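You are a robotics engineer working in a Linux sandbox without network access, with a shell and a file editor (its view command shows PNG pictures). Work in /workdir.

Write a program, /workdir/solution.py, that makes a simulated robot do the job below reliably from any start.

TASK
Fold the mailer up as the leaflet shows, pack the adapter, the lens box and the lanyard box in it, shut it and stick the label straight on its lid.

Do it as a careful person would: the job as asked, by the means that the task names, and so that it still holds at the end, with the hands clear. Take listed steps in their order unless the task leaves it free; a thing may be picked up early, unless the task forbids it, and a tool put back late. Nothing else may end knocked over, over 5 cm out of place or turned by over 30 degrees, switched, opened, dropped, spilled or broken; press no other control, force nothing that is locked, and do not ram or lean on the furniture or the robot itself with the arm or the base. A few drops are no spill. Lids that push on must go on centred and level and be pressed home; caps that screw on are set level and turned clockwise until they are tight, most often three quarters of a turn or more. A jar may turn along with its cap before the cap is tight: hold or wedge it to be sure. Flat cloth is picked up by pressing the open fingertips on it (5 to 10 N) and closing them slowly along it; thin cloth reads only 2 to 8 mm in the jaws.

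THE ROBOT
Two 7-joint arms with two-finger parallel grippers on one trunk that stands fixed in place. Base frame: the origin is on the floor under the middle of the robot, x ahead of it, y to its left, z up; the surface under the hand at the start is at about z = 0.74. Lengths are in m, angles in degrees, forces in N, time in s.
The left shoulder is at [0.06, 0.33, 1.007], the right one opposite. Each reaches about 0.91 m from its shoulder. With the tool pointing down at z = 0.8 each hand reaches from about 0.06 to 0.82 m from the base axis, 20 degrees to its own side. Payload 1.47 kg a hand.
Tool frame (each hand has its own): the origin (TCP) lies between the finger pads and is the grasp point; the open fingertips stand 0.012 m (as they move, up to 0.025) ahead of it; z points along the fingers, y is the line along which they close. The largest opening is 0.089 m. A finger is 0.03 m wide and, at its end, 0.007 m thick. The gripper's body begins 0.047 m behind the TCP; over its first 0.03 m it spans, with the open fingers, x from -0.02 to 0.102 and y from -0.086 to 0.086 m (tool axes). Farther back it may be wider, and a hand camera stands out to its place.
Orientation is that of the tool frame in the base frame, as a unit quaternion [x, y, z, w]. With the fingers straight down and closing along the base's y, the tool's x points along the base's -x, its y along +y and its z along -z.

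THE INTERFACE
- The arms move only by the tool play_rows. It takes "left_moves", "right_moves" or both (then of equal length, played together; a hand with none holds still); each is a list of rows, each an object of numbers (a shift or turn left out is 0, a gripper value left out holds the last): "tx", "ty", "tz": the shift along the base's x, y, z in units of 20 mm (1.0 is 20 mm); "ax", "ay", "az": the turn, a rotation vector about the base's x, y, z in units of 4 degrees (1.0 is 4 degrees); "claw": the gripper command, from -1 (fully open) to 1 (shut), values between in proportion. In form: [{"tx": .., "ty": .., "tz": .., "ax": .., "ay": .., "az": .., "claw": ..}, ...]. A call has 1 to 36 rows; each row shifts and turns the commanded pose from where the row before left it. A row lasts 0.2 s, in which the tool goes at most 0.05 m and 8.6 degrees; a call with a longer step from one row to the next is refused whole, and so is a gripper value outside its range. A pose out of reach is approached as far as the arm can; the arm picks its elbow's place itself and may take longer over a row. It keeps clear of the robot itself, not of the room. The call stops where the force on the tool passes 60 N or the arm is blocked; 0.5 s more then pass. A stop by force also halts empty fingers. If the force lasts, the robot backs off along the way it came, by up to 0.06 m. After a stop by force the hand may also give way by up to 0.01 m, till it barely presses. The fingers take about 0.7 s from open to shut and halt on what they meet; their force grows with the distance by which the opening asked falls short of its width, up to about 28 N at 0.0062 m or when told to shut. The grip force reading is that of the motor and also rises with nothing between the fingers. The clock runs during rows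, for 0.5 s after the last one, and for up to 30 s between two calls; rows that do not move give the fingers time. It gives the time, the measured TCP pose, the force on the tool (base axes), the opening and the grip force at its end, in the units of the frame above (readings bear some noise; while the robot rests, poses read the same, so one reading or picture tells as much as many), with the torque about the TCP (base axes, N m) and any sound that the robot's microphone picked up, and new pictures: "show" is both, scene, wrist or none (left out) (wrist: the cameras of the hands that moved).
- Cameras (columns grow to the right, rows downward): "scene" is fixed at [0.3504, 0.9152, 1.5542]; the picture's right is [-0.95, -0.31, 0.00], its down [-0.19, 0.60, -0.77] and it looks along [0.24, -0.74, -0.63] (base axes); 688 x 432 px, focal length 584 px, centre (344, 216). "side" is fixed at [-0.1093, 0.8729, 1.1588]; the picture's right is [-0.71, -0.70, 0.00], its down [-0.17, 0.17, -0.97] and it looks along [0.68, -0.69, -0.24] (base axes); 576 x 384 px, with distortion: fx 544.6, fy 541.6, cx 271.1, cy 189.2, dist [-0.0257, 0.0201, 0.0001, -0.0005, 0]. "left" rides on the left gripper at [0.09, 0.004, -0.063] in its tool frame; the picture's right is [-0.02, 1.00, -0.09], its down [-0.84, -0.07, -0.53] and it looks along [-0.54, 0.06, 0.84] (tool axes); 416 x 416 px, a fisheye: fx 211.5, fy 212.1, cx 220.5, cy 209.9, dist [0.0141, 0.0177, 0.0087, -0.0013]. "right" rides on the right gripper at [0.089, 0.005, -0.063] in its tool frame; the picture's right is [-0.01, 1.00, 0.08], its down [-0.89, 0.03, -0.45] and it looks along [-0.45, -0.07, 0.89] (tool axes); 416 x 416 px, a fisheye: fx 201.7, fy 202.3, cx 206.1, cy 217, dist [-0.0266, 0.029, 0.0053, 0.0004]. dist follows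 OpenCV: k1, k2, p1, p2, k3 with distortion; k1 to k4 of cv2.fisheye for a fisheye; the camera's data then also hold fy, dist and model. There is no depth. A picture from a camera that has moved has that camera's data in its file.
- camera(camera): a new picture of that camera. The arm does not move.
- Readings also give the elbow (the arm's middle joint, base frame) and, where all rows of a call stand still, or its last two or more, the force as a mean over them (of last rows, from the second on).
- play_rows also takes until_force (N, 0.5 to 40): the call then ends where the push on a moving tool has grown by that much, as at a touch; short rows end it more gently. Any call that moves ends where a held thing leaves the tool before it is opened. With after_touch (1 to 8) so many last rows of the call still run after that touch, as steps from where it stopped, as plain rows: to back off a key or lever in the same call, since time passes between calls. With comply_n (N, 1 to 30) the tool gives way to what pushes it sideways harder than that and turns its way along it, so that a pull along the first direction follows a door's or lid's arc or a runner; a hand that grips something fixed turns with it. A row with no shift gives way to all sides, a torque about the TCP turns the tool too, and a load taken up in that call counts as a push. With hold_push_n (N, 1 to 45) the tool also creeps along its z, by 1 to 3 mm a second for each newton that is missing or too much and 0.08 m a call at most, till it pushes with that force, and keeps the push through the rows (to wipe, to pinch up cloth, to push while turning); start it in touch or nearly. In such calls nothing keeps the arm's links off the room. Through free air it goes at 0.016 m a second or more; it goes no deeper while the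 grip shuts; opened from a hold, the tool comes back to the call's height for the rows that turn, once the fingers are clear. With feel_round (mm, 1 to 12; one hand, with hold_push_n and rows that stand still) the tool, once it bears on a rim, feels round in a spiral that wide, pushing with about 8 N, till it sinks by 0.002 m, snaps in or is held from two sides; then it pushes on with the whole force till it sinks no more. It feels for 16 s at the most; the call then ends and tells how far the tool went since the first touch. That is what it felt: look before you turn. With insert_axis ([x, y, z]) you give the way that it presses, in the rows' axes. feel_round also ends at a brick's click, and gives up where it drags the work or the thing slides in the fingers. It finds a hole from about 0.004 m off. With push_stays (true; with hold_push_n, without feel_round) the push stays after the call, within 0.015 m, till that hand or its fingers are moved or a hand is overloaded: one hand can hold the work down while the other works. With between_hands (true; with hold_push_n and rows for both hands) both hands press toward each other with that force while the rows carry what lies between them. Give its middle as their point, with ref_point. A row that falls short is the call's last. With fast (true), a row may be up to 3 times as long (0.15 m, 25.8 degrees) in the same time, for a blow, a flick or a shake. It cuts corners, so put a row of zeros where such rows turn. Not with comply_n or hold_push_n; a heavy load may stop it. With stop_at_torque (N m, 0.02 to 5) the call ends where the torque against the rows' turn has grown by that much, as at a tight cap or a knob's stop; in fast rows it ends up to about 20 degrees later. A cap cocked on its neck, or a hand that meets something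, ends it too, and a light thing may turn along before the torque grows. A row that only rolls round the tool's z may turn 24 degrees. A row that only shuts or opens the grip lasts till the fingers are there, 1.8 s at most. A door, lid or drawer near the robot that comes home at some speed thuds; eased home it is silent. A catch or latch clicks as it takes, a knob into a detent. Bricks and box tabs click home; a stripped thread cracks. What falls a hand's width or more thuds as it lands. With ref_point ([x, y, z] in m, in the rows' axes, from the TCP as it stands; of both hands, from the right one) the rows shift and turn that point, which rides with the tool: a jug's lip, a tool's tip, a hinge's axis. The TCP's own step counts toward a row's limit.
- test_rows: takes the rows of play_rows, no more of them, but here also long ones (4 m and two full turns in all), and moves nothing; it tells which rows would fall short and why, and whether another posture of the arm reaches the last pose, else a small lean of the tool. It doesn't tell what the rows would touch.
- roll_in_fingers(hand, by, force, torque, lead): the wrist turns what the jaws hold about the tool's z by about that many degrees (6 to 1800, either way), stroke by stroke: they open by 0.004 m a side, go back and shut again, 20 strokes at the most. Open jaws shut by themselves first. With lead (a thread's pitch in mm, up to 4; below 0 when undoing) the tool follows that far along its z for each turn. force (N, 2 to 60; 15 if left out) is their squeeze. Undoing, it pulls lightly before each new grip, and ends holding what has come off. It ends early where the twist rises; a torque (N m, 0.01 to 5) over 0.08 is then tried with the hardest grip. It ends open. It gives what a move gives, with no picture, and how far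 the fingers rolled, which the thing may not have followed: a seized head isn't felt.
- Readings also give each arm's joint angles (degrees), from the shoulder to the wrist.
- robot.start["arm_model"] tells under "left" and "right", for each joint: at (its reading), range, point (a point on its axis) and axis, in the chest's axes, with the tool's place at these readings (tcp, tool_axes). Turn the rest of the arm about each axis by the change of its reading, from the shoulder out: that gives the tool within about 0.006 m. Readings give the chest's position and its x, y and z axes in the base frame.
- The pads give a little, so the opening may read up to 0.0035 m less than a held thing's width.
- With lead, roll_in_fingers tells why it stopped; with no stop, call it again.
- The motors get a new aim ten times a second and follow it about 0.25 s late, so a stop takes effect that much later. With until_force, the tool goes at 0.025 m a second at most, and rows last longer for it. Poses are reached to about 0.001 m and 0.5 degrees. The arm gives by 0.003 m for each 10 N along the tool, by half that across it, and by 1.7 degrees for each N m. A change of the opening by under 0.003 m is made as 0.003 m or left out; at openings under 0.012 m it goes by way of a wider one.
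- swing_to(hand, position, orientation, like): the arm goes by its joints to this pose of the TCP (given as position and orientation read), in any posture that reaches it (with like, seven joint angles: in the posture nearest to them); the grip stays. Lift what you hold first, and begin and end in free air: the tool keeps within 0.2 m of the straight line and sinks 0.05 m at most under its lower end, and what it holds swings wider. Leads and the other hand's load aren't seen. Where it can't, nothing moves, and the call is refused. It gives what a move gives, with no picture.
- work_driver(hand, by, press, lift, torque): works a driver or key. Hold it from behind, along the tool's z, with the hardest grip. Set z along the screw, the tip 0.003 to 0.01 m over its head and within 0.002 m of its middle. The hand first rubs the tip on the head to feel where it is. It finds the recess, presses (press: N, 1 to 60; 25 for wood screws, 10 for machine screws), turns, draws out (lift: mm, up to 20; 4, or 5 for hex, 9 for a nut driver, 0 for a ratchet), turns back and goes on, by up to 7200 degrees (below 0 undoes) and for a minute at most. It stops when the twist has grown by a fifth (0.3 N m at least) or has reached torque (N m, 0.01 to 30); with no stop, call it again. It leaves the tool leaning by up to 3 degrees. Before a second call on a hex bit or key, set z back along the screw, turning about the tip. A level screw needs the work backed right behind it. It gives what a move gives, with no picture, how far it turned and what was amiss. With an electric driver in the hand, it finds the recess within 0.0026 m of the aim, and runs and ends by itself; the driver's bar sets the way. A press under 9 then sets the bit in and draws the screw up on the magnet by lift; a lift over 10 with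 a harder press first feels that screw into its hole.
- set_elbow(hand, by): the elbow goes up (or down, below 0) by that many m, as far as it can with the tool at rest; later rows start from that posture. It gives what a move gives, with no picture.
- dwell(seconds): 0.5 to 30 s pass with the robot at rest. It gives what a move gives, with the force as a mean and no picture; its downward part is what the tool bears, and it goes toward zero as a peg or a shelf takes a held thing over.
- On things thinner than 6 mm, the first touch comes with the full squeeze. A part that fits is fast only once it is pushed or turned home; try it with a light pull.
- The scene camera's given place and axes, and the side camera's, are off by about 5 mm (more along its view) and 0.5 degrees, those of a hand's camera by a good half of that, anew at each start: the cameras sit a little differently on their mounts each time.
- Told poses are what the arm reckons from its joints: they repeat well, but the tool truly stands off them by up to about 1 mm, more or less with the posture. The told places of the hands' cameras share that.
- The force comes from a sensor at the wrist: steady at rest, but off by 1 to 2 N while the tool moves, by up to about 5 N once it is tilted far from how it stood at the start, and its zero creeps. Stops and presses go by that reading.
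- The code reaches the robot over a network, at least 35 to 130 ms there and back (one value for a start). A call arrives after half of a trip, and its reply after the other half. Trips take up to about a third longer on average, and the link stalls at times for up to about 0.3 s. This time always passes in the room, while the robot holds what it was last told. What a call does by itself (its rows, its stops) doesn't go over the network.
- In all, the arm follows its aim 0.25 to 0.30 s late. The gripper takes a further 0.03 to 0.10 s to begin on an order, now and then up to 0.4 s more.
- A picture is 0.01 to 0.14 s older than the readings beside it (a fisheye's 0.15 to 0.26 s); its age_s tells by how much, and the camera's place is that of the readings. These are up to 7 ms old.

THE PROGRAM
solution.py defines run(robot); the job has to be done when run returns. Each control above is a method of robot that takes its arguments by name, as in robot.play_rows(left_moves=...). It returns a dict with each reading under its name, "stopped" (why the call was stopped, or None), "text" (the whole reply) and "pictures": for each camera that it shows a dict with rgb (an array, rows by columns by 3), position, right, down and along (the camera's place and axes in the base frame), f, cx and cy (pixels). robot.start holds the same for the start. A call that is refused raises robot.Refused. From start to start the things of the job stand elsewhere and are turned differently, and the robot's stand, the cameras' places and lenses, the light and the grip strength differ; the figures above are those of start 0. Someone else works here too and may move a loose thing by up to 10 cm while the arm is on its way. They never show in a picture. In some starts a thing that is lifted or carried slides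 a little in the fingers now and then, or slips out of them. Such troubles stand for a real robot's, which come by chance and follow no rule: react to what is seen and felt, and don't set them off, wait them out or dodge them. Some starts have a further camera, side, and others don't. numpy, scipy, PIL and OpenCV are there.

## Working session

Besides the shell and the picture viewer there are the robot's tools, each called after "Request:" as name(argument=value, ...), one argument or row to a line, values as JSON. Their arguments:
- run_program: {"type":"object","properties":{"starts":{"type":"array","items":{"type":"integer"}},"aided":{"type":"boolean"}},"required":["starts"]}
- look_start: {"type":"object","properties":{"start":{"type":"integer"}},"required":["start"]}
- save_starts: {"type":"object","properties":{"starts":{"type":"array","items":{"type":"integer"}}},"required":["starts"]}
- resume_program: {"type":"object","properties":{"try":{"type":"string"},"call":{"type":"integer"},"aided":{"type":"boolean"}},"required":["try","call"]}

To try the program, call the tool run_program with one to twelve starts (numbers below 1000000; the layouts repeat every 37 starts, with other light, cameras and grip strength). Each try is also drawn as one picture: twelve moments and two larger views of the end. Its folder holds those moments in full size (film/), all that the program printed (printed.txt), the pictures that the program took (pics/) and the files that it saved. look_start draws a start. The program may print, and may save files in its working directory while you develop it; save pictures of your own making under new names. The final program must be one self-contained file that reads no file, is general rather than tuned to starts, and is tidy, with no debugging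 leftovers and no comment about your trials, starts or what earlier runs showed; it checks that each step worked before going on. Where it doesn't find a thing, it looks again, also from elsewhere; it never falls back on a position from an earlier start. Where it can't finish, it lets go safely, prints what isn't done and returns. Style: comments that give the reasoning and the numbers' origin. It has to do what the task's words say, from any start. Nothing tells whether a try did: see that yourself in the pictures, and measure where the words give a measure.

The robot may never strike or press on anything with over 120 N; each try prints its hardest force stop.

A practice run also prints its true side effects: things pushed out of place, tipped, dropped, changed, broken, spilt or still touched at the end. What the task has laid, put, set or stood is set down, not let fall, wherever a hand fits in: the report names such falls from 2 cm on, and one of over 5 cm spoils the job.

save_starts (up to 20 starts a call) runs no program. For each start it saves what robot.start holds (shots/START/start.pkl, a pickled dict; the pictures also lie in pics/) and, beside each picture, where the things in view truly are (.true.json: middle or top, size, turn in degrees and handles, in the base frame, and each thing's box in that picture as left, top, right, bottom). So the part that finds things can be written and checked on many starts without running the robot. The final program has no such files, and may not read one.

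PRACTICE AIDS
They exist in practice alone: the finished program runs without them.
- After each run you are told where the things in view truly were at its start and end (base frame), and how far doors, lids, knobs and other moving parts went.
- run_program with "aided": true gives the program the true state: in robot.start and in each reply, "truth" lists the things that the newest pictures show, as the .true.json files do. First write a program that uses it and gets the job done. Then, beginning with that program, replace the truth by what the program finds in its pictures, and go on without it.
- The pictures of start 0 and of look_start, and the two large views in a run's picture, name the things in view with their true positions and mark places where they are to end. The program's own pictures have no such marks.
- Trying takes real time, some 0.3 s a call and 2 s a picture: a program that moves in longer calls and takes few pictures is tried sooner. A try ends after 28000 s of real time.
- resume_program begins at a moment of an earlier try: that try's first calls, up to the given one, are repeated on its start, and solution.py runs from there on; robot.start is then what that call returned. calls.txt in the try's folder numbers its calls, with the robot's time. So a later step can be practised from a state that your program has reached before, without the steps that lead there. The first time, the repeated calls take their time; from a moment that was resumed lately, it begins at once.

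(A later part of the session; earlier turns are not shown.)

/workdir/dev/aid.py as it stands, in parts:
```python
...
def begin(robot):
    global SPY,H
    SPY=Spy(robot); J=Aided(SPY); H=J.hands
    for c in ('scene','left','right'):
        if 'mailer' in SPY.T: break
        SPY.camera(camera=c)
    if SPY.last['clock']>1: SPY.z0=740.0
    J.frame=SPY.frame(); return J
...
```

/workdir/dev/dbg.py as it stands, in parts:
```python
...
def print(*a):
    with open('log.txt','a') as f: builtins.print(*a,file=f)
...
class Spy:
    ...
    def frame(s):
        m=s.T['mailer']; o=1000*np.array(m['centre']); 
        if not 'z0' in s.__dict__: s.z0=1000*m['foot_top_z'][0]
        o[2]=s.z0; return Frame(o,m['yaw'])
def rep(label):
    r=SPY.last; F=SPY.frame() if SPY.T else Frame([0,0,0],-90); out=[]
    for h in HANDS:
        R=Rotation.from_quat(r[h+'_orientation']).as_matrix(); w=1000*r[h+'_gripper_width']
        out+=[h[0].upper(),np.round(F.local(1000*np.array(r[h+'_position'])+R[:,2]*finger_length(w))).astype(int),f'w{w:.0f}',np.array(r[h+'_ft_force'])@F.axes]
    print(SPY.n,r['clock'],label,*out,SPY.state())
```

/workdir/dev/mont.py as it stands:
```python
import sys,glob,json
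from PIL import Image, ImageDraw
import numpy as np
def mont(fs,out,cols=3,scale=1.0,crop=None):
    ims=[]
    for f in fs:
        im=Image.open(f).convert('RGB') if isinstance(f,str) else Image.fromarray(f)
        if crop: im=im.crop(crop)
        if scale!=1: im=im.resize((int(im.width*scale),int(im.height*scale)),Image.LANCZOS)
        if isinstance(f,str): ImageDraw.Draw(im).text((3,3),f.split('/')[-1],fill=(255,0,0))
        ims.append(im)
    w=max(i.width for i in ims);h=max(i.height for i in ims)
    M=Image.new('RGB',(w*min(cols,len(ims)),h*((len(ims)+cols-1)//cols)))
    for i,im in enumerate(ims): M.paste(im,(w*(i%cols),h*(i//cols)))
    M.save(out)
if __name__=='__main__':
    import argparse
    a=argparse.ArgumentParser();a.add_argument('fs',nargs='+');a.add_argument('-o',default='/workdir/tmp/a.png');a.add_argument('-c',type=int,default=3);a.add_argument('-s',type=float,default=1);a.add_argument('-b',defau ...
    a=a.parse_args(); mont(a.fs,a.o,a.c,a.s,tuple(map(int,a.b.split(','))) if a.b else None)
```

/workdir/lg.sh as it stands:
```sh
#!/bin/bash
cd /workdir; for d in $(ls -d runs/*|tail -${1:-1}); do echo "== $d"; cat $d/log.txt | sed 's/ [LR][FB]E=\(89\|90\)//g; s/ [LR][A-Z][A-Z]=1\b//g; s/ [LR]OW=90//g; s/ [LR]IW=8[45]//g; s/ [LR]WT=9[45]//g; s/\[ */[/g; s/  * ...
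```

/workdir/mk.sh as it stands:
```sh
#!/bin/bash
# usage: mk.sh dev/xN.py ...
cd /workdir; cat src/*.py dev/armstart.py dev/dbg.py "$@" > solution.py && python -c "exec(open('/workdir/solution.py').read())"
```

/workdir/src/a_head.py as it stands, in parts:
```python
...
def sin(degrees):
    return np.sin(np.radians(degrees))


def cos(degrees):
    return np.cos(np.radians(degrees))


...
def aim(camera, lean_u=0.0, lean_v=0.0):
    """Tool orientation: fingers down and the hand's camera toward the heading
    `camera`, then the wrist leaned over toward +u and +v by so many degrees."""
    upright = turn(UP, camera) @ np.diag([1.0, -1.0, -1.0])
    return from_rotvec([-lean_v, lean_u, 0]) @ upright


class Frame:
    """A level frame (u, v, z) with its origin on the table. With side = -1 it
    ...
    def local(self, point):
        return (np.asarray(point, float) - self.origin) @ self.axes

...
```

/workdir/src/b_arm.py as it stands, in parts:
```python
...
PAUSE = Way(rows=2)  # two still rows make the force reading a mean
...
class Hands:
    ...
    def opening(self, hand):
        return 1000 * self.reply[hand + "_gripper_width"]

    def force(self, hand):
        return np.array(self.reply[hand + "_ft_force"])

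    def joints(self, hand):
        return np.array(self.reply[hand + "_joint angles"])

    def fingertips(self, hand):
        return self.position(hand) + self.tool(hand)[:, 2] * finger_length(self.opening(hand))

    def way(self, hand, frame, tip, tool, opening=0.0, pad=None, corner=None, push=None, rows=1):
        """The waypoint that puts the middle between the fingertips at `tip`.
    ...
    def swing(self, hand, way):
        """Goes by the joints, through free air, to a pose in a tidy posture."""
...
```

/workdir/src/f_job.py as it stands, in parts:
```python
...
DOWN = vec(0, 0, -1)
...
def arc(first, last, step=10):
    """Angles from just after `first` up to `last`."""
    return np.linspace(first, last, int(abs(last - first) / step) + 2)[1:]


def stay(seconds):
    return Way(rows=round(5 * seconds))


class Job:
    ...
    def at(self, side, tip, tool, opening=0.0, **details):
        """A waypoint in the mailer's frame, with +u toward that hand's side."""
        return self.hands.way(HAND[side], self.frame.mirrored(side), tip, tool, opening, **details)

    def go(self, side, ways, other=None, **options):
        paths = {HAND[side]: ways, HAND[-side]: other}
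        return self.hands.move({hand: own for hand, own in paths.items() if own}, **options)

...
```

Request:
resume_program(
  try="033_start0",
  call=207,
  aided=true,
)

```text
start 0: the program ran to its end; ended at 326 s after 16 calls; force stops 0; side effects: none; picture: runs/034_start0/film.png
truly, at the start (base frame, m): mailer middle [0.585, -0.047, 0.741], turned -89.0 degrees; adapter middle [0.747, 0.438, 0.756], turned 23.0 degrees; mailer inside top [0.589, -0.047, 0.743], turned -89.0 degrees; lens box middle [0.664, 0.383, 0.754], turned 123.0 degrees; lanyard box middle [0.58, 0.317, 0.752], turned 15.0 degrees; label middle [0.601, -0.356, 0.815], turned -122.0 degrees; mailer front wall middle [0.509, -0.048, 0.741], turned to 0.0 degrees (shut 90.0, open 0.0); mailer right outer wall middle [0.586, -0.169, 0.741], turned to -0.0 degrees (shut 90.0, open 0.0); mailer right front ear middle [0.512, -0.158, 0.741], turned to -0.0 degrees (shut 90.0, open 0.0); mailer back wall middle [0.66, -0.045, 0.741], turned to -0.0 degrees (shut 90.0, open 0.0); mailer right wall top middle [0.587, -0.201, 0.741], turned to -0.0 degrees (shut 90.0, open 0.0); mailer right back ear middle [0.66, -0.155, 0.741], turned to 0.0 degrees (shut 90.0, open 0.0); mailer right inner wall middle [0.587, -0.233, 0.741], turned to -0.0 degrees (shut 90.0, open 0.0); mailer left front ear middle [0.509, 0.062, 0.741], turned to -0.0 degrees (shut 90.0, open 0.0); mailer left outer wall middle [0.583, 0.076, 0.741], turned to -0.0 degrees (shut 90.0, open 0.0); mailer lid middle [0.734, -0.044, 0.741], turned to -0.0 degrees (shut 90.0, open 0.0)
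truly, at the end (base frame, m): mailer middle [0.473, -0.03, 0.741], turned -94.0 degrees; adapter middle [0.747, 0.438, 0.756], turned 23.0 degrees; lens box middle [0.664, 0.383, 0.754], turned 123.0 degrees; lanyard box middle [0.58, 0.317, 0.752], turned 15.0 degrees; label middle [0.602, -0.355, 0.815], turned -123.0 degrees; label feeder middle [0.647, -0.384, 0.777], turned -123.0 degrees; mailer right outer wall middle [0.467, -0.123, 0.77], turned to 89.5 degrees (shut 90.0, open 0.0); mailer right wall top middle [0.467, -0.12, 0.799], turned to 94.8 degrees (shut 90.0, open 0.0); mailer right inner wall middle [0.468, -0.116, 0.77], turned to 84.5 degrees (shut 90.0, open 0.0); mailer right lid wing middle [0.47, -0.112, 0.776], turned to 90.7 degrees (shut 90.0, open 0.0); mailer left wall top middle [0.479, 0.06, 0.799], turned to 94.3 degrees (shut 90.0, open 0.0); mailer back wall middle [0.519, -0.033, 0.77], turned to 91.3 degrees (shut 90.0, open 0.0); mailer lid middle [0.474, -0.03, 0.797], turned to 91.5 degrees (shut 90.0, open 0.0); mailer left outer wall middle [0.48, 0.063, 0.77], turned to 89.5 degrees (shut 90.0, open 0.0); mailer left lid wing middle [0.48, 0.048, 0.776], turned to 99.3 degrees (shut 90.0, open 0.0); mailer tuck flap middle [0.43, -0.027, 0.769], turned to 88.0 degrees (shut 90.0, open 0.0)
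truly, parts that move: mailer front wall turns from 90 (shut) to 0 (open) degrees: 0 at the start, 0 to 89.5 on the way, 89.1 at the end; mailer right outer wall turns from 90 (shut) to 0 (open) degrees: -0 at the start, -0 to 89.5 on the way, 89.5 at the end; mailer right front ear turns from 90 (shut) to 0 (open) degrees: -0 at the start, -0 to -0 on the way, -0 at the end; mailer back wall turns from 90 (shut) to 0 (open) degrees: -0 at the start, -0 to 91.3 on the way, 91.3 at the end; mailer right wall top turns from 90 (shut) to 0 (open) degrees: -0 at the start, -0 to 94.9 on the way, 94.8 at the end; mailer right back ear turns from 90 (shut) to 0 (open) degrees: 0 at the start, 0 to 89.4 on the way, 89.4 at the end; mailer right inner wall turns from 90 (shut) to 0 (open) degrees: -0 at the start, -0 to 84.5 on the way, 84.5 at the end; mailer left front ear turns from 90 (shut) to 0 (open) degrees: -0 at the start, -0 to -0 on the way, -0 at the end
```

```bash
cd /workdir && ./lg.sh; python dev/mont.py $(ls runs/034*/pics/*right.png | tail -5) $(ls runs/034*/pics/*scene.png | tail -1) -c 3 -b 0,0,560,420
```

```text
== runs/034_start0
{'name': 'label', 'centre': [0.602, -0.355, 0.815], 'size': [0.08, 0.06, 0.0], 'yaw': -123.0, 'tilt': 0, 'foot_top_z': [0.815, 0.816]} {'name': 'label feeder', 'centre': [0.647, -0.384, 0.777], 'size': [0.12, 0.118, 0.075], 'yaw': -123.0, 'tilt': 0, 
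6 318.2 x L [-301 0 202] w45 [0. -0.4 0.2] R [281 90 130] w40 [0.1 -0.4 0.1] M[0.473, -0.03, 0.741] y-94.0 t0 LLW=99 RLW=91
[3.8 7.7 -2.4 120.2 0.8 52.4 33.8]
8 320.0 x L [-301 0 201] w45 [0. -0.6 -0.1] R [281 90 90] w40 [-0.4 -0.8 0. ] M[0.473, -0.03, 0.741] y-94.0 t0 B=91 LLW=99 lid=92 RLW=91
[10.9 3. -2.3 143.3 -95.8 27.7 128.8]
10 321.7 x L [-301 0 201] w45 [-0.3 -0.2 0. ] R [285 99 75] w40 [0.4 -0.8 -0.3] M[0.473, -0.03, 0.741] y-94.0 t0 B=91 LLW=99 lid=92 RLW=91
[24. 26.8 4.1 145.5 -118.7 82.3 172.1]
12 324.5 x L [-301 0 202] w45 [-0.2 -0.3 0. ] R [284 94 75] w40 [0.1 -1. -0.1] M[0.473, -0.03, 0.741] y-94.0 t0 B=91 LLW=99 lid=92 RLW=91
[32.9 27.1 -3.5 145.4 -116.1 80.1 83.6]
14 325.4 x L [-301 0 202] w45 [-0.2 -0.2 -0.1] R [284 95 62] w39 [1.8 -1.8 5.6] M[0.473, -0.03, 0.741] y-94.0 t0 B=91 LLW=99 lid=92 RLW=91
[32.8 29.8 -3.3 144.2 -116.1 80.5 85. ]
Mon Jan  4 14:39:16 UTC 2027
```

View /workdir/tmp/a.png

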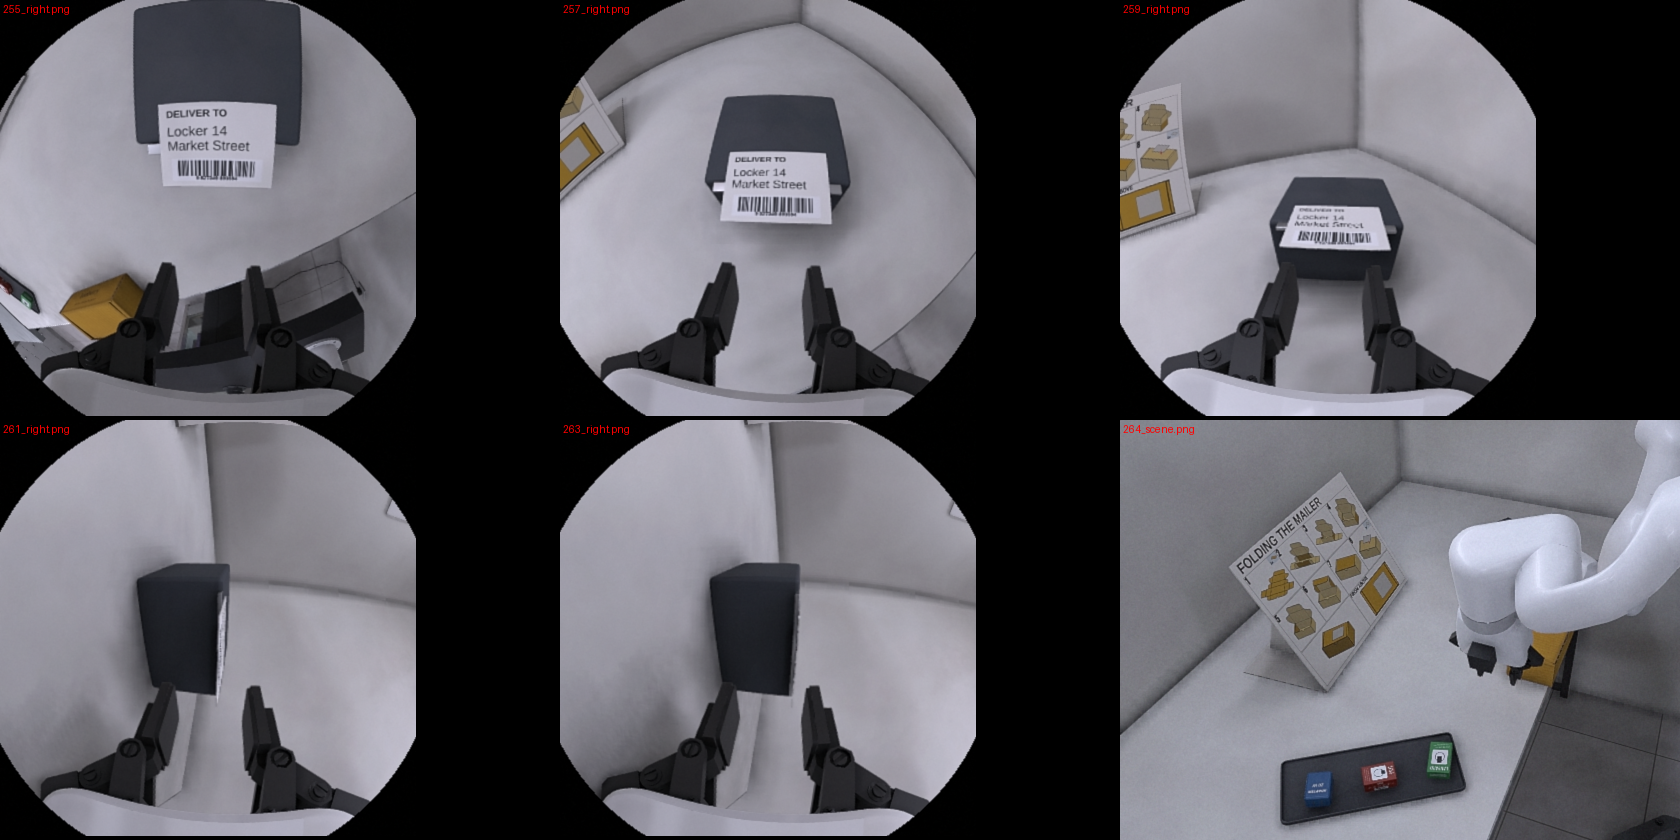

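```bash
cd /workdir && cat > dev/x11.py <<'E'
def run(robot):
    J=begin(robot); J.guard=0; SPY.camera(camera='scene'); SPY.camera(camera='right')
    def note(t):
        SPY.camera(camera='left'); SPY.camera(camera='right'); rep(t); l=SPY.T['label']; print('   label',J.frame.local(1000*np.array(l['centre'])),l['yaw']-J.frame.yaw,l['tilt'],l['foot_top_z'])
    l=SPY.T['label']
    G=Frame(np.r_[1000*np.array(l['centre'][:2]),740],l['yaw'])
    w=partial(H.way,'right',G); t=aim(0,0,-72)
    J.go(1,[w((0,-90,130),aim(180,0,-60),26)],[J.at(-1,(120,10,120),aim(180,20))])
    H.swing('right',w((0,-80,120),aim(0,0,-60),26)); print(H.joints('right'))
    J.go(1,[w((0,-50,78),t,26),w((0,-21,75.5),t,26,rows=3),PAUSE]); note('at'); print(H.joints('right'))
    J.go(1,[w((0,-21,75.5),t,0,rows=3),PAUSE]); note('pinched')
    J.go(1,[w((0,-24,105),t,0,rows=6),PAUSE],carrying=True); note('lifted')
    t=aim(0,0,-62)
    J.go(1,[w((0,-80,125),t),J.at(1,(15,-19,110),t),PAUSE],carrying=True,stride=25); note('over'); print(H.joints('right'))
    J.go(1,[J.at(1,(15,-15,84),t,rows=3),PAUSE]); note('84')
    J.go(1,[J.at(1,(15,-18,69),t,rows=3),PAUSE]); note('69')
    p=lambda u,v,z,**k: J.at(-1,(-u,v,z),aim(180,8,0),corner=DOWN,**k)
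    J.go(-1,[p(0,22,85),p(0,22,60,rows=2),p(0,22,57,push=6*DOWN,rows=2),stay(1)]); note('tacked')
    J.go(1,[J.at(1,(15,-15,75),t,14,rows=2),J.at(1,(15,-45,75),t,14,rows=5),PAUSE]); note('off')
    J.go(1,[J.at(1,(60,-90,120),t,14),J.at(1,(220,-60,150),aim(0,0,-20),14)]); 
    J.go(-1,[p(0,22,70,rows=2),J.at(-1,(60,0,130),aim(180)),PAUSE]); note('look')
E
./mk.sh dev/aid.py dev/x11.py
```

```text
(no output)
```

Request:
resume_program(
  try="034_start0",
  call=218,
  aided=true,
)

```text
start 0: the program ran to its end; ended at 354 s after 32 calls; force stops 0; side effects: none; picture: runs/035_start0/film.png
truly, at the start (base frame, m): mailer middle [0.585, -0.047, 0.741], turned -89.0 degrees; adapter middle [0.747, 0.438, 0.756], turned 23.0 degrees; mailer inside top [0.589, -0.047, 0.743], turned -89.0 degrees; lens box middle [0.664, 0.383, 0.754], turned 123.0 degrees; lanyard box middle [0.58, 0.317, 0.752], turned 15.0 degrees; label middle [0.601, -0.356, 0.815], turned -122.0 degrees; mailer front wall middle [0.509, -0.048, 0.741], turned to 0.0 degrees (shut 90.0, open 0.0); mailer right outer wall middle [0.586, -0.169, 0.741], turned to -0.0 degrees (shut 90.0, open 0.0); mailer right front ear middle [0.512, -0.158, 0.741], turned to -0.0 degrees (shut 90.0, open 0.0); mailer back wall middle [0.66, -0.045, 0.741], turned to -0.0 degrees (shut 90.0, open 0.0); mailer right wall top middle [0.587, -0.201, 0.741], turned to -0.0 degrees (shut 90.0, open 0.0); mailer right back ear middle [0.66, -0.155, 0.741], turned to 0.0 degrees (shut 90.0, open 0.0); mailer right inner wall middle [0.587, -0.233, 0.741], turned to -0.0 degrees (shut 90.0, open 0.0); mailer left front ear middle [0.509, 0.062, 0.741], turned to -0.0 degrees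 (shut 90.0, open 0.0); mailer left outer wall middle [0.583, 0.076, 0.741], turned to -0.0 degrees (shut 90.0, open 0.0); mailer lid middle [0.734, -0.044, 0.741], turned to -0.0 degrees (shut 90.0, open 0.0)
truly, at the end (base frame, m): adapter middle [0.747, 0.438, 0.756], turned 23.0 degrees; lens box middle [0.664, 0.383, 0.754], turned 123.0 degrees; lanyard box middle [0.58, 0.317, 0.752], turned 15.0 degrees; label middle [0.448, -0.233, 0.761], turned 73.0 degrees; mailer left wall top middle [0.479, 0.061, 0.799], turned to 94.3 degrees (shut 90.0, open 0.0); mailer lid middle [0.473, -0.029, 0.797], turned to 91.5 degrees (shut 90.0, open 0.0); mailer left inner wall middle [0.479, 0.057, 0.771], turned to 85.0 degrees (shut 90.0, open 0.0); mailer left outer wall middle [0.479, 0.064, 0.77], turned to 89.5 degrees (shut 90.0, open 0.0); mailer tuck flap middle [0.429, -0.026, 0.769], turned to 88.0 degrees (shut 90.0, open 0.0); mailer front wall middle [0.426, -0.026, 0.77], turned to 89.1 degrees (shut 90.0, open 0.0); mailer back wall middle [0.519, -0.032, 0.77], turned to 91.3 degrees (shut 90.0, open 0.0); mailer right wall top middle [0.467, -0.119, 0.799], turned to 94.8 degrees (shut 90.0, open 0.0); mailer right outer wall middle [0.467, -0.123, 0.77], turned to 89.5 degrees (shut 90.0, open 0.0); mailer right lid wing middle [0.469, -0.111, 0.776], turned to 90.7 degrees (shut 90.0, open 0.0); mailer right inner wall middle [0.467, -0.115, 0.77], turned to 84.5 degrees (shut 90.0, open 0.0); label feeder middle [0.541, -0.267, 0.777], turned -148.0 degrees
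truly, parts that move: mailer front wall turns from 90 (shut) to 0 (open) degrees: 0 at the start, 0 to 89.1 on the way, 89.1 at the end; mailer right outer wall turns from 90 (shut) to 0 (open) degrees: -0 at the start, -0 to 89.5 on the way, 89.5 at the end; mailer right front ear turns from 90 (shut) to 0 (open) degrees: -0 at the start, -0 to 89.4 on the way, 89.4 at the end; mailer back wall turns from 90 (shut) to 0 (open) degrees: -0 at the start, -0 to 91.3 on the way, 91.3 at the end; mailer right wall top turns from 90 (shut) to 0 (open) degrees: -0 at the start, -0 to 94.8 on the way, 94.8 at the end; mailer right back ear turns from 90 (shut) to 0 (open) degrees: 0 at the start, 0 to 0 on the way, 0 at the end; mailer right inner wall turns from 90 (shut) to 0 (open) degrees: -0 at the start, -0 to 84.5 on the way, 84.5 at the end; mailer left front ear turns from 90 (shut) to 0 (open) degrees: -0 at the start, -0 to -0 on the way, -0 at the end
```

```bash
cd /workdir && ./lg.sh | sed 's/ LLW.*lid/ lid/'; python dev/mont.py $(ls runs/035*/pics/*right.png | tail -9 | sed -n '2p;3p;4p;6p;7p;8p') $(ls runs/035*/pics/*left.png | tail -6 | sed -n '1p;3p;5p;6p') -c 5 -s 0.85
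```

```text
== runs/035_start0
[22.7 -0.5 -4.2 148.8 -105.8 44.9 -125.8]
7 332.5 at L [-119 10 120] w0 [-0.2 -0.2 -0.3] R [305 133 75] w26 [0.1 -0.9 0.1] M[0.473, -0.03, 0.741] y-94.0 t0 B=91 F=89 lid=92 RLW=91 tuck=88
 label [315.2 151.4 75. ] -29.0 0 [0.815, 0.816]
[17.7 18.8 -0.7 142.2 -123.5 60.3 -106.2]
10 334.8 pinched L [-119 10 120] w0 [0. -0.2 -0.2] R [305 134 78] w0 [1.4 -3.2 5.8] M[0.473, -0.03, 0.741] y-94.0 t0 B=91 F=89 lid=92 RLW=91 tuck=88
 label [315.1 152.4 78. ] -29.0 0 [0.815, 0.821]
13 337.1 lifted L [-119 11 119] w0 [-0.2 -0.3 -0.1] R [305 129 97] w2 [2.1 3.3 -13.3] M[0.473, -0.03, 0.741] y-94.0 t0 B=91 F=89 lid=92 RLW=91 tuck=88
 label [316.5 147.4 93. ] -28.0 8 [0.825, 0.841]
 [14] STOP stopped in row 11 (right hand): the held thing left the tool
16 339.8 over L [-119 10 120] w0 [-0.2 -0.2 -0.1] R [102 16 116] w0 [0. -0.7 0.2] M[0.473, -0.03, 0.741] y-94.0 t0 F=89 lid=92 RLW=91 tuck=88
 label [199.3 -11.1 31. ] 156.0 40 [0.74, 0.803]
[30.8 1. 14.1 149.6 -103. 50.8 -122.6]
19 341.6 84 L [-120 10 120] w0 [0. -0.5 0.2] R [15 -15 84] w0 [0.1 -0.8 -0.1] M[0.473, -0.03, 0.741] y-94.0 t0 B=91 F=89 lid=92 RLW=91 tuck=88
 label [204.2 -10.8 21. ] 167.0 44 [0.74, 0.783]
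22 343.3 69 L [-119 10 120] w0 [-0.1 -0.2 0. ] R [14 -18 69] w0 [0.2 -1. 0. ] M[0.473, -0.03, 0.741] y-94.0 t0 B=91 F=89 lid=92 RLW=91 tuck=88
 label [204.2 -10.8 21. ] 167.0 44 [0.74, 0.783]
25 346.6 tacked L [15 21 61] w0 [-0.7 -1.2 8.4] R [14 -19 69] w0 [0.2 -1. 0.2] M[0.474, -0.031, 0.741] y-94.0 t0 B=91 F=89 lid=92 RLW=91 tuck=88
 label [204.2 -10.8 21. ] 167.0 44 [0.74, 0.783]
28 349.1 off L [15 21 61] w0 [-0.8 -1.2 8.6] R [14 -47 76] w14 [0.1 -0.6 0.1] M[0.474, -0.031, 0.741] y-94.0 t0 B=91 F=89 lid=92 RLW=91 tuck=88
 label [204.2 -10.8 21. ] 167.0 44 [0.74, 0.783]
 [29] play_rows: ['right hand out of reach, approached as far as the arm can: row 6 (row 6: joint 7 at its end (1 is at the shoulder); short by 0.028 m and 7.0 degrees)']
32 354.3 look L [-62 -2 124] w0 [-0.4 -0.5 -0.2] R [164 -71 138] w14 [-0. -0.8 0.1] M[0.473, -0.029, 0.741] y-94.0 t0 B=91 F=89 lid=92 RLW=91 tuck=88
 label [204.2 -10.8 21. ] 167.0 44 [0.74, 0.783]
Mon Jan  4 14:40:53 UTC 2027
```

View /workdir/tmp/a.png

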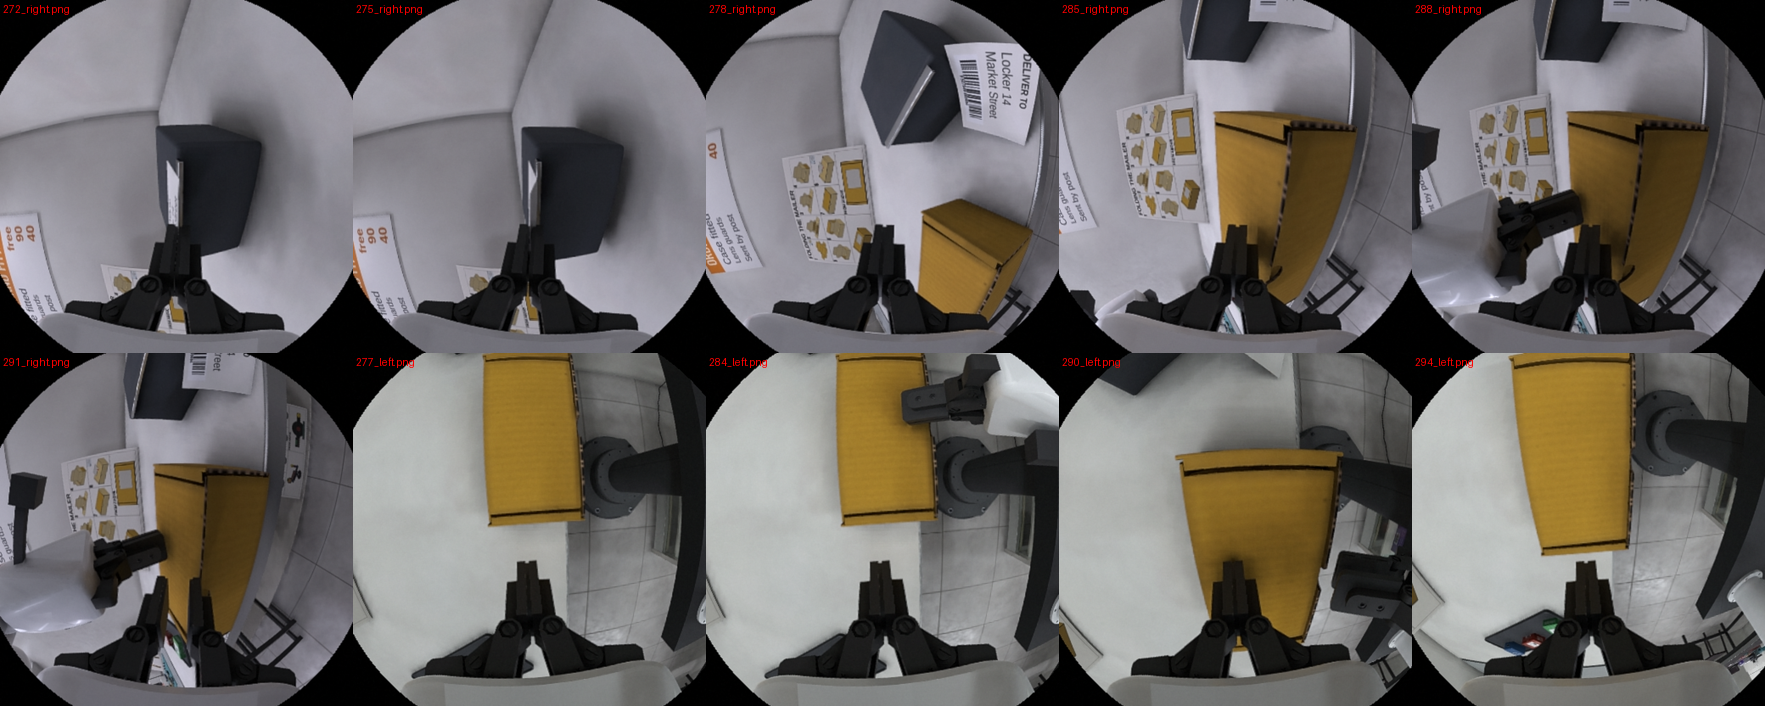

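```bash
cd /workdir && ls runs/035*/pics | head -12; python dev/mont.py runs/034*/pics/255_right.png runs/035*/pics/{270,272,275}_right.png -c 4 -s 2.4 -b 130,90,320,320; head -c 600 runs/035*/printed.txt
```

```text
263_scene.json
263_scene.png
264_right.json
264_right.png
268_left.json
268_left.png
269_right.json
269_right.png
271_left.json
271_left.png
272_right.json
272_right.pngTraceback (most recent call last):
  File "/workdir/dev/mont.py", line 19, in <module>
    a=a.parse_args(); mont(a.fs,a.o,a.c,a.s,tuple(map(int,a.b.split(','))) if a.b else None)
                      ~~~~^^^^^^^^^^^^^^^^^^^^^^^^^^^^^^^^^^^^^^^^^^^^^^^^^^^^^^^^^^^^^^^^^^
  File "/workdir/dev/mont.py", line 7, in mont
    im=Image.open(f).convert('RGB') if isinstance(f,str) else Image.fromarray(f)
       ~~~~~~~~~~^^^
    fp = builtins.open(filename, "rb")
FileNotFoundError: [Errno 2] No such file or directory: 'runs/035*/pics/270_right.png'
```

View /workdir/tmp/a.png

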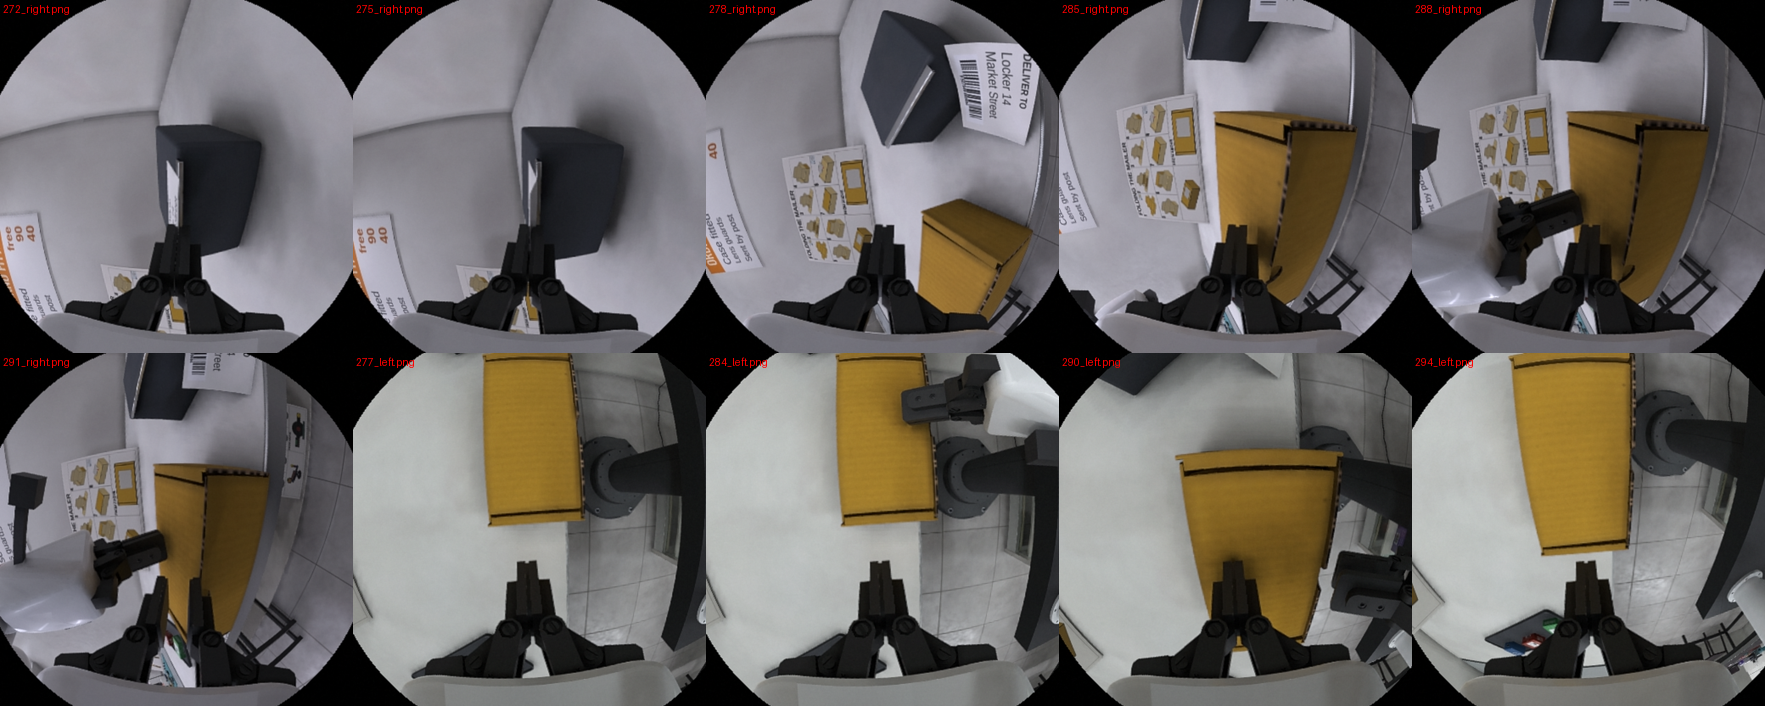

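```bash
cd /workdir && rm tmp/a.png; python dev/mont.py runs/034*/pics/255_right.png runs/035*/pics/{269,272,275}_right.png -c 4 -s 2.2 -b 130,90,320,320
```

```text
(no output)
```

View /workdir/tmp/a.png

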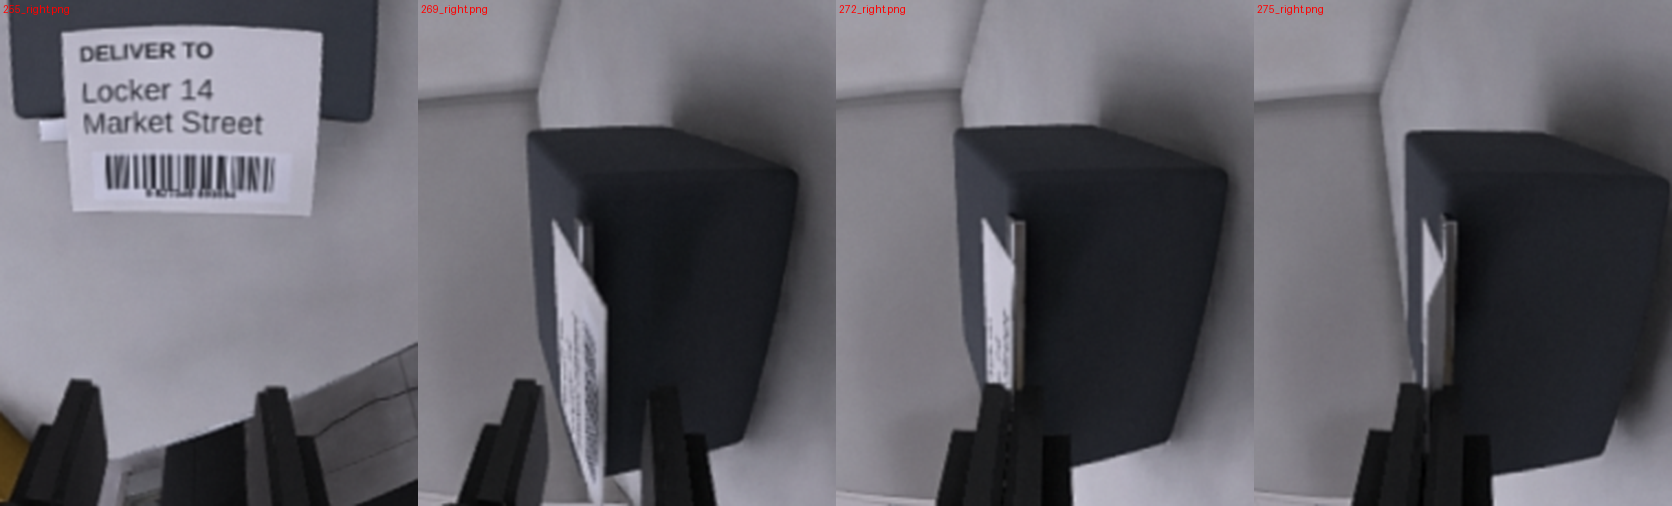

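```bash
cd /workdir && cat > dev/x11.py <<'E'
def run(robot):
    J=begin(robot); J.guard=0; SPY.camera(camera='scene'); SPY.camera(camera='right')
    def note(t):
        SPY.camera(camera='right'); l=SPY.T['label']; print(SPY.n,t,G.local(H.fingertips('right')),H.opening('right'),H.force('right')@G.axes,'   label',G.local(1000*np.array(l['centre'])),l['yaw']-G.yaw,l['tilt'],l['foot_top_z'],SPY.T['label feeder']['centre'])
    l=SPY.T['label']
    G=Frame(np.r_[1000*np.array(l['centre'][:2]),740],l['yaw'])
    def w(a,r,o=0,**k): return H.way('right',G,(0,-r*cos(a),75.8+r*sin(a)),aim(0,0,a-90),o,**k)
    J.go(1,[w(15,50,20),w(3,45,20),w(3,17,20,rows=3),PAUSE]); note('at'); print(H.joints('right'))
    J.go(1,[w(3,17,0,rows=3),PAUSE]); note('pinched')
    last=3
    for a in (3,30,60,90):
        J.go(1,[w(b,17) for b in arc(last,a,6)]+[PAUSE]); note(f'turned {a}'); last=a
        for r in (19,21,23):
            J.go(1,[w(a,r,rows=2),PAUSE]); note(f' pull {r}')
            if np.linalg.norm(H.force('right'))>6: break
        else:
            if np.linalg.norm(H.force('right'))<2.5: break
        J.go(1,[w(a,17)])
    J.go(1,[w(a,60),PAUSE],until_force=5); note('free')
E
./mk.sh dev/aid.py dev/x11.py; sed -n 219,225p runs/035*/calls.txt
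```

```text
219 324.6 s camera
220 324.6 s camera
221 326.2 s play_rows
222 330.5 s swing_to
223 332.5 s play_rows
224 332.6 s camera
225 332.6 s camera
```

Request:
resume_program(
  try="035_start0",
  call=222,
  aided=true,
)

```text
start 0: the program ran to its end; ended at 357 s after 33 calls; force stops 0; side effects: none; picture: runs/036_start0/film.png
truly, at the start (base frame, m): mailer middle [0.585, -0.047, 0.741], turned -89.0 degrees; adapter middle [0.747, 0.438, 0.756], turned 23.0 degrees; mailer inside top [0.589, -0.047, 0.743], turned -89.0 degrees; lens box middle [0.664, 0.383, 0.754], turned 123.0 degrees; lanyard box middle [0.58, 0.317, 0.752], turned 15.0 degrees; label middle [0.601, -0.356, 0.815], turned -122.0 degrees; mailer front wall middle [0.509, -0.048, 0.741], turned to 0.0 degrees (shut 90.0, open 0.0); mailer right outer wall middle [0.586, -0.169, 0.741], turned to -0.0 degrees (shut 90.0, open 0.0); mailer right front ear middle [0.512, -0.158, 0.741], turned to -0.0 degrees (shut 90.0, open 0.0); mailer back wall middle [0.66, -0.045, 0.741], turned to -0.0 degrees (shut 90.0, open 0.0); mailer right wall top middle [0.587, -0.201, 0.741], turned to -0.0 degrees (shut 90.0, open 0.0); mailer right back ear middle [0.66, -0.155, 0.741], turned to 0.0 degrees (shut 90.0, open 0.0); mailer right inner wall middle [0.587, -0.233, 0.741], turned to -0.0 degrees (shut 90.0, open 0.0); mailer left front ear middle [0.509, 0.062, 0.741], turned to -0.0 degrees (shut 90.0, open 0.0); mailer left outer wall middle [0.583, 0.076, 0.741], turned to -0.0 degrees (shut 90.0, open 0.0); mailer lid middle [0.734, -0.044, 0.741], turned to -0.0 degrees (shut 90.0, open 0.0)
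truly, at the end (base frame, m): adapter middle [0.747, 0.438, 0.756], turned 23.0 degrees; lens box middle [0.664, 0.383, 0.754], turned 123.0 degrees; lanyard box middle [0.58, 0.317, 0.752], turned 15.0 degrees; label middle [0.598, -0.353, 0.815], turned -123.0 degrees; mailer left wall top middle [0.479, 0.06, 0.799], turned to 94.3 degrees (shut 90.0, open 0.0); label feeder middle [0.643, -0.381, 0.777], turned -123.0 degrees; mailer left outer wall middle [0.48, 0.063, 0.77], turned to 89.5 degrees (shut 90.0, open 0.0); mailer left inner wall middle [0.479, 0.056, 0.771], turned to 85.0 degrees (shut 90.0, open 0.0); mailer lid middle [0.474, -0.03, 0.797], turned to 91.5 degrees (shut 90.0, open 0.0); mailer back wall middle [0.519, -0.033, 0.77], turned to 91.3 degrees (shut 90.0, open 0.0); mailer tuck flap middle [0.43, -0.027, 0.769], turned to 88.0 degrees (shut 90.0, open 0.0); mailer front wall middle [0.427, -0.027, 0.77], turned to 89.1 degrees (shut 90.0, open 0.0); mailer right wall top middle [0.467, -0.12, 0.799], turned to 94.8 degrees (shut 90.0, open 0.0); mailer right lid wing middle [0.47, -0.112, 0.776], turned to 90.7 degrees (shut 90.0, open 0.0); mailer right inner wall middle [0.468, -0.116, 0.77], turned to 84.5 degrees (shut 90.0, open 0.0); mailer right outer wall middle [0.467, -0.123, 0.77], turned to 89.5 degrees (shut 90.0, open 0.0)
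truly, parts that move: mailer front wall turns from 90 (shut) to 0 (open) degrees: 0 at the start, 0 to 89.1 on the way, 89.1 at the end; mailer right outer wall turns from 90 (shut) to 0 (open) degrees: -0 at the start, -0 to 89.5 on the way, 89.5 at the end; mailer right front ear turns from 90 (shut) to 0 (open) degrees: -0 at the start, -0 to -0 on the way, -0 at the end; mailer back wall turns from 90 (shut) to 0 (open) degrees: -0 at the start, -0 to 91.3 on the way, 91.3 at the end; mailer right wall top turns from 90 (shut) to 0 (open) degrees: -0 at the start, -0 to 94.8 on the way, 94.8 at the end; mailer right back ear turns from 90 (shut) to 0 (open) degrees: 0 at the start, 0 to 0 on the way, 0 at the end; mailer right inner wall turns from 90 (shut) to 0 (open) degrees: -0 at the start, -0 to 84.5 on the way, 84.5 at the end; mailer left front ear turns from 90 (shut) to 0 (open) degrees: -0 at the start, -0 to -0 on the way, -0 at the end
```

```bash
cd /workdir && ./lg.sh
```

```text
== runs/036_start0
7 at [0.7 -16.4 76.8] 19.5 [0.9 -0.8 -0.4] label [0. 0. 75.] 0.0 0 [0.815, 0.816] [0.647, -0.384, 0.777]
[22.9 30.5 -0.8 140.9 -124.2 82. -96.6]
9 pinched [1.1 -17.2 75.8] 0.3 [-0.5 -0.1 0.2] label [0. 0. 76.] 0.0 0 [0.815, 0.817] [0.647, -0.384, 0.777]
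11 turned 3 [1.1 -17.2 75.8] 0.3 [0.1 -0.5 -1.9] label [0. 0. 76.] 0.0 0 [0.815, 0.817] [0.647, -0.384, 0.777]
13 pull 19 [1. -17.3 75.9] 0.3 [-0.3 2.3 -3.8] label [0. 0. 76.] 0.0 0 [0.815, 0.817] [0.647, -0.384, 0.777]
15 pull 21 [1.3 -17.7 76.1] 0.3 [-1.4 4.8 -5. ] label [0. 0. 76.] 0.0 0 [0.815, 0.817] [0.647, -0.384, 0.777]
18 turned 30 [1.6 -13.5 85.1] 0.3 [-0.2 1.8 -11.6] label [0.9 4.1 85. ] 1.0 3 [0.819, 0.832] [0.647, -0.385, 0.78]
20 pull 19 [1.5 -15.6 85.4] 0.3 [0.8 1.9 -11.5] label [0.6 2.8 86. ] 1.0 3 [0.819, 0.832] [0.646, -0.384, 0.78]
23 turned 60 [-0.5 -12.2 93.5] 0.3 [2.4 -7.9 -4.5] label [0.1 7.2 93. ] 0.0 5 [0.822, 0.843] [0.646, -0.383, 0.782]
25 pull 19 [-1.4 -12.6 94.3] 0.3 [1.1 -6.5 -5.3] label [0.1 7.2 92. ] 0.0 5 [0.822, 0.843] [0.646, -0.383, 0.782]
28 turned 90 [-2.5 -3.2 97.6] 1.9 [0.6 -9.5 -2.6] label [3.9 4.9 93. ] 0.0 5 [0.822, 0.845] [0.646, -0.383, 0.782]
30 pull 19 [-2.4 -1.3 97.9] 0.3 [-0.9 -4.7 -6.6] label [4.7 1.9 90. ] 0.0 3 [0.819, 0.84] [0.645, -0.382, 0.78]
33 free [-2.3 -0.2 101.7] 0.0 [0.4 -0.3 -0.3] label [0.5 -4.4 75. ] 0.0 0 [0.815, 0.816] [0.643, -0.381, 0.777]
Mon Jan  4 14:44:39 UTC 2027
```

```bash
cd /workdir && python - <<'E'
s=open('dev/x11.py').read()
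s=s[:s.index("    def w(a,r")]+'''    def w(a,r,o=0,**k): return H.way('right',G,(0,-r*cos(a),74.6+r*sin(a)),aim(0,0,a-90),o,**k)
    J.go(1,[w(15,50,20),w(0,45,20),w(0,17,20,rows=3),PAUSE]); note('at'); print(H.joints('right'))
    J.go(1,[w(0,17,0,rows=3),PAUSE]); note('pinched')
    for r in (19,22,25,28,31,35,40,50):
        J.go(1,[w(0,r,rows=2),PAUSE]); note(f' pull {r}'); print(H.reply['right_ft_torque']@G.axes*1000)
'''
open('dev/x11.py','w').write(s)
E
./mk.sh dev/aid.py dev/x11.py
```

```text
(no output)
```

Request:
resume_program(
  try="035_start0",
  call=222,
  aided=true,
)

```text
start 0: the program ran to its end; ended at 347 s after 25 calls; force stops 0; side effects: wo label is still touched; picture: runs/037_start0/film.png
truly, at the start (base frame, m): mailer middle [0.585, -0.047, 0.741], turned -89.0 degrees; adapter middle [0.747, 0.438, 0.756], turned 23.0 degrees; mailer inside top [0.589, -0.047, 0.743], turned -89.0 degrees; lens box middle [0.664, 0.383, 0.754], turned 123.0 degrees; lanyard box middle [0.58, 0.317, 0.752], turned 15.0 degrees; label middle [0.601, -0.356, 0.815], turned -122.0 degrees; mailer front wall middle [0.509, -0.048, 0.741], turned to 0.0 degrees (shut 90.0, open 0.0); mailer right outer wall middle [0.586, -0.169, 0.741], turned to -0.0 degrees (shut 90.0, open 0.0); mailer right front ear middle [0.512, -0.158, 0.741], turned to -0.0 degrees (shut 90.0, open 0.0); mailer back wall middle [0.66, -0.045, 0.741], turned to -0.0 degrees (shut 90.0, open 0.0); mailer right wall top middle [0.587, -0.201, 0.741], turned to -0.0 degrees (shut 90.0, open 0.0); mailer right back ear middle [0.66, -0.155, 0.741], turned to 0.0 degrees (shut 90.0, open 0.0); mailer right inner wall middle [0.587, -0.233, 0.741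], turned to -0.0 degrees (shut 90.0, open 0.0); mailer left front ear middle [0.509, 0.062, 0.741], turned to -0.0 degrees (shut 90.0, open 0.0); mailer left outer wall middle [0.583, 0.076, 0.741], turned to -0.0 degrees (shut 90.0, open 0.0); mailer lid middle [0.734, -0.044, 0.741], turned to -0.0 degrees (shut 90.0, open 0.0)
truly, at the end (base frame, m): adapter middle [0.747, 0.438, 0.756], turned 23.0 degrees; lens box middle [0.664, 0.383, 0.754], turned 123.0 degrees; lanyard box middle [0.58, 0.317, 0.752], turned 15.0 degrees; label middle [0.582, -0.345, 0.815], turned -121.0 degrees; mailer left wall top middle [0.479, 0.06, 0.799], turned to 94.3 degrees (shut 90.0, open 0.0); label feeder middle [0.628, -0.373, 0.777], turned -121.0 degrees; mailer left outer wall middle [0.48, 0.063, 0.77], turned to 89.5 degrees (shut 90.0, open 0.0); mailer left inner wall middle [0.479, 0.056, 0.771], turned to 85.0 degrees (shut 90.0, open 0.0); mailer lid middle [0.474, -0.03, 0.797], turned to 91.5 degrees (shut 90.0, open 0.0); mailer back wall middle [0.519, -0.033, 0.77], turned to 91.3 degrees (shut 90.0, open 0.0); mailer tuck flap middle [0.43, -0.027, 0.769], turned to 88.0 degrees (shut 90.0, open 0.0); mailer front wall middle [0.427, -0.027, 0.77], turned to 89.1 degrees (shut 90.0, open 0.0); mailer right wall top middle [0.467, -0.12, 0.799], turned to 94.8 degrees (shut 90.0, open 0.0); mailer right outer wall middle [0.467, -0.123, 0.77], turned to 89.5 degrees (shut 90.0, open 0.0); mailer right inner wall middle [0.468, -0.116, 0.77], turned to 84.5 degrees (shut 90.0, open 0.0); mailer right lid wing middle [0.47, -0.112, 0.776], turned to 90.7 degrees (shut 90.0, open 0.0)
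truly, parts that move: mailer front wall turns from 90 (shut) to 0 (open) degrees: 0 at the start, 0 to 89.1 on the way, 89.1 at the end; mailer right outer wall turns from 90 (shut) to 0 (open) degrees: -0 at the start, -0 to 89.5 on the way, 89.5 at the end; mailer right front ear turns from 90 (shut) to 0 (open) degrees: -0 at the start, -0 to -0 on the way, -0 at the end; mailer back wall turns from 90 (shut) to 0 (open) degrees: -0 at the start, -0 to 91.3 on the way, 91.3 at the end; mailer right wall top turns from 90 (shut) to 0 (open) degrees: -0 at the start, -0 to 94.8 on the way, 94.8 at the end; mailer right back ear turns from 90 (shut) to 0 (open) degrees: 0 at the start, 0 to 0 on the way, 0 at the end; mailer right inner wall turns from 90 (shut) to 0 (open) degrees: -0 at the start, -0 to 84.5 on the way, 84.5 at the end; mailer left front ear turns from 90 (shut) to 0 (open) degrees: -0 at the start, -0 to -0 on the way, -0 at the end
```

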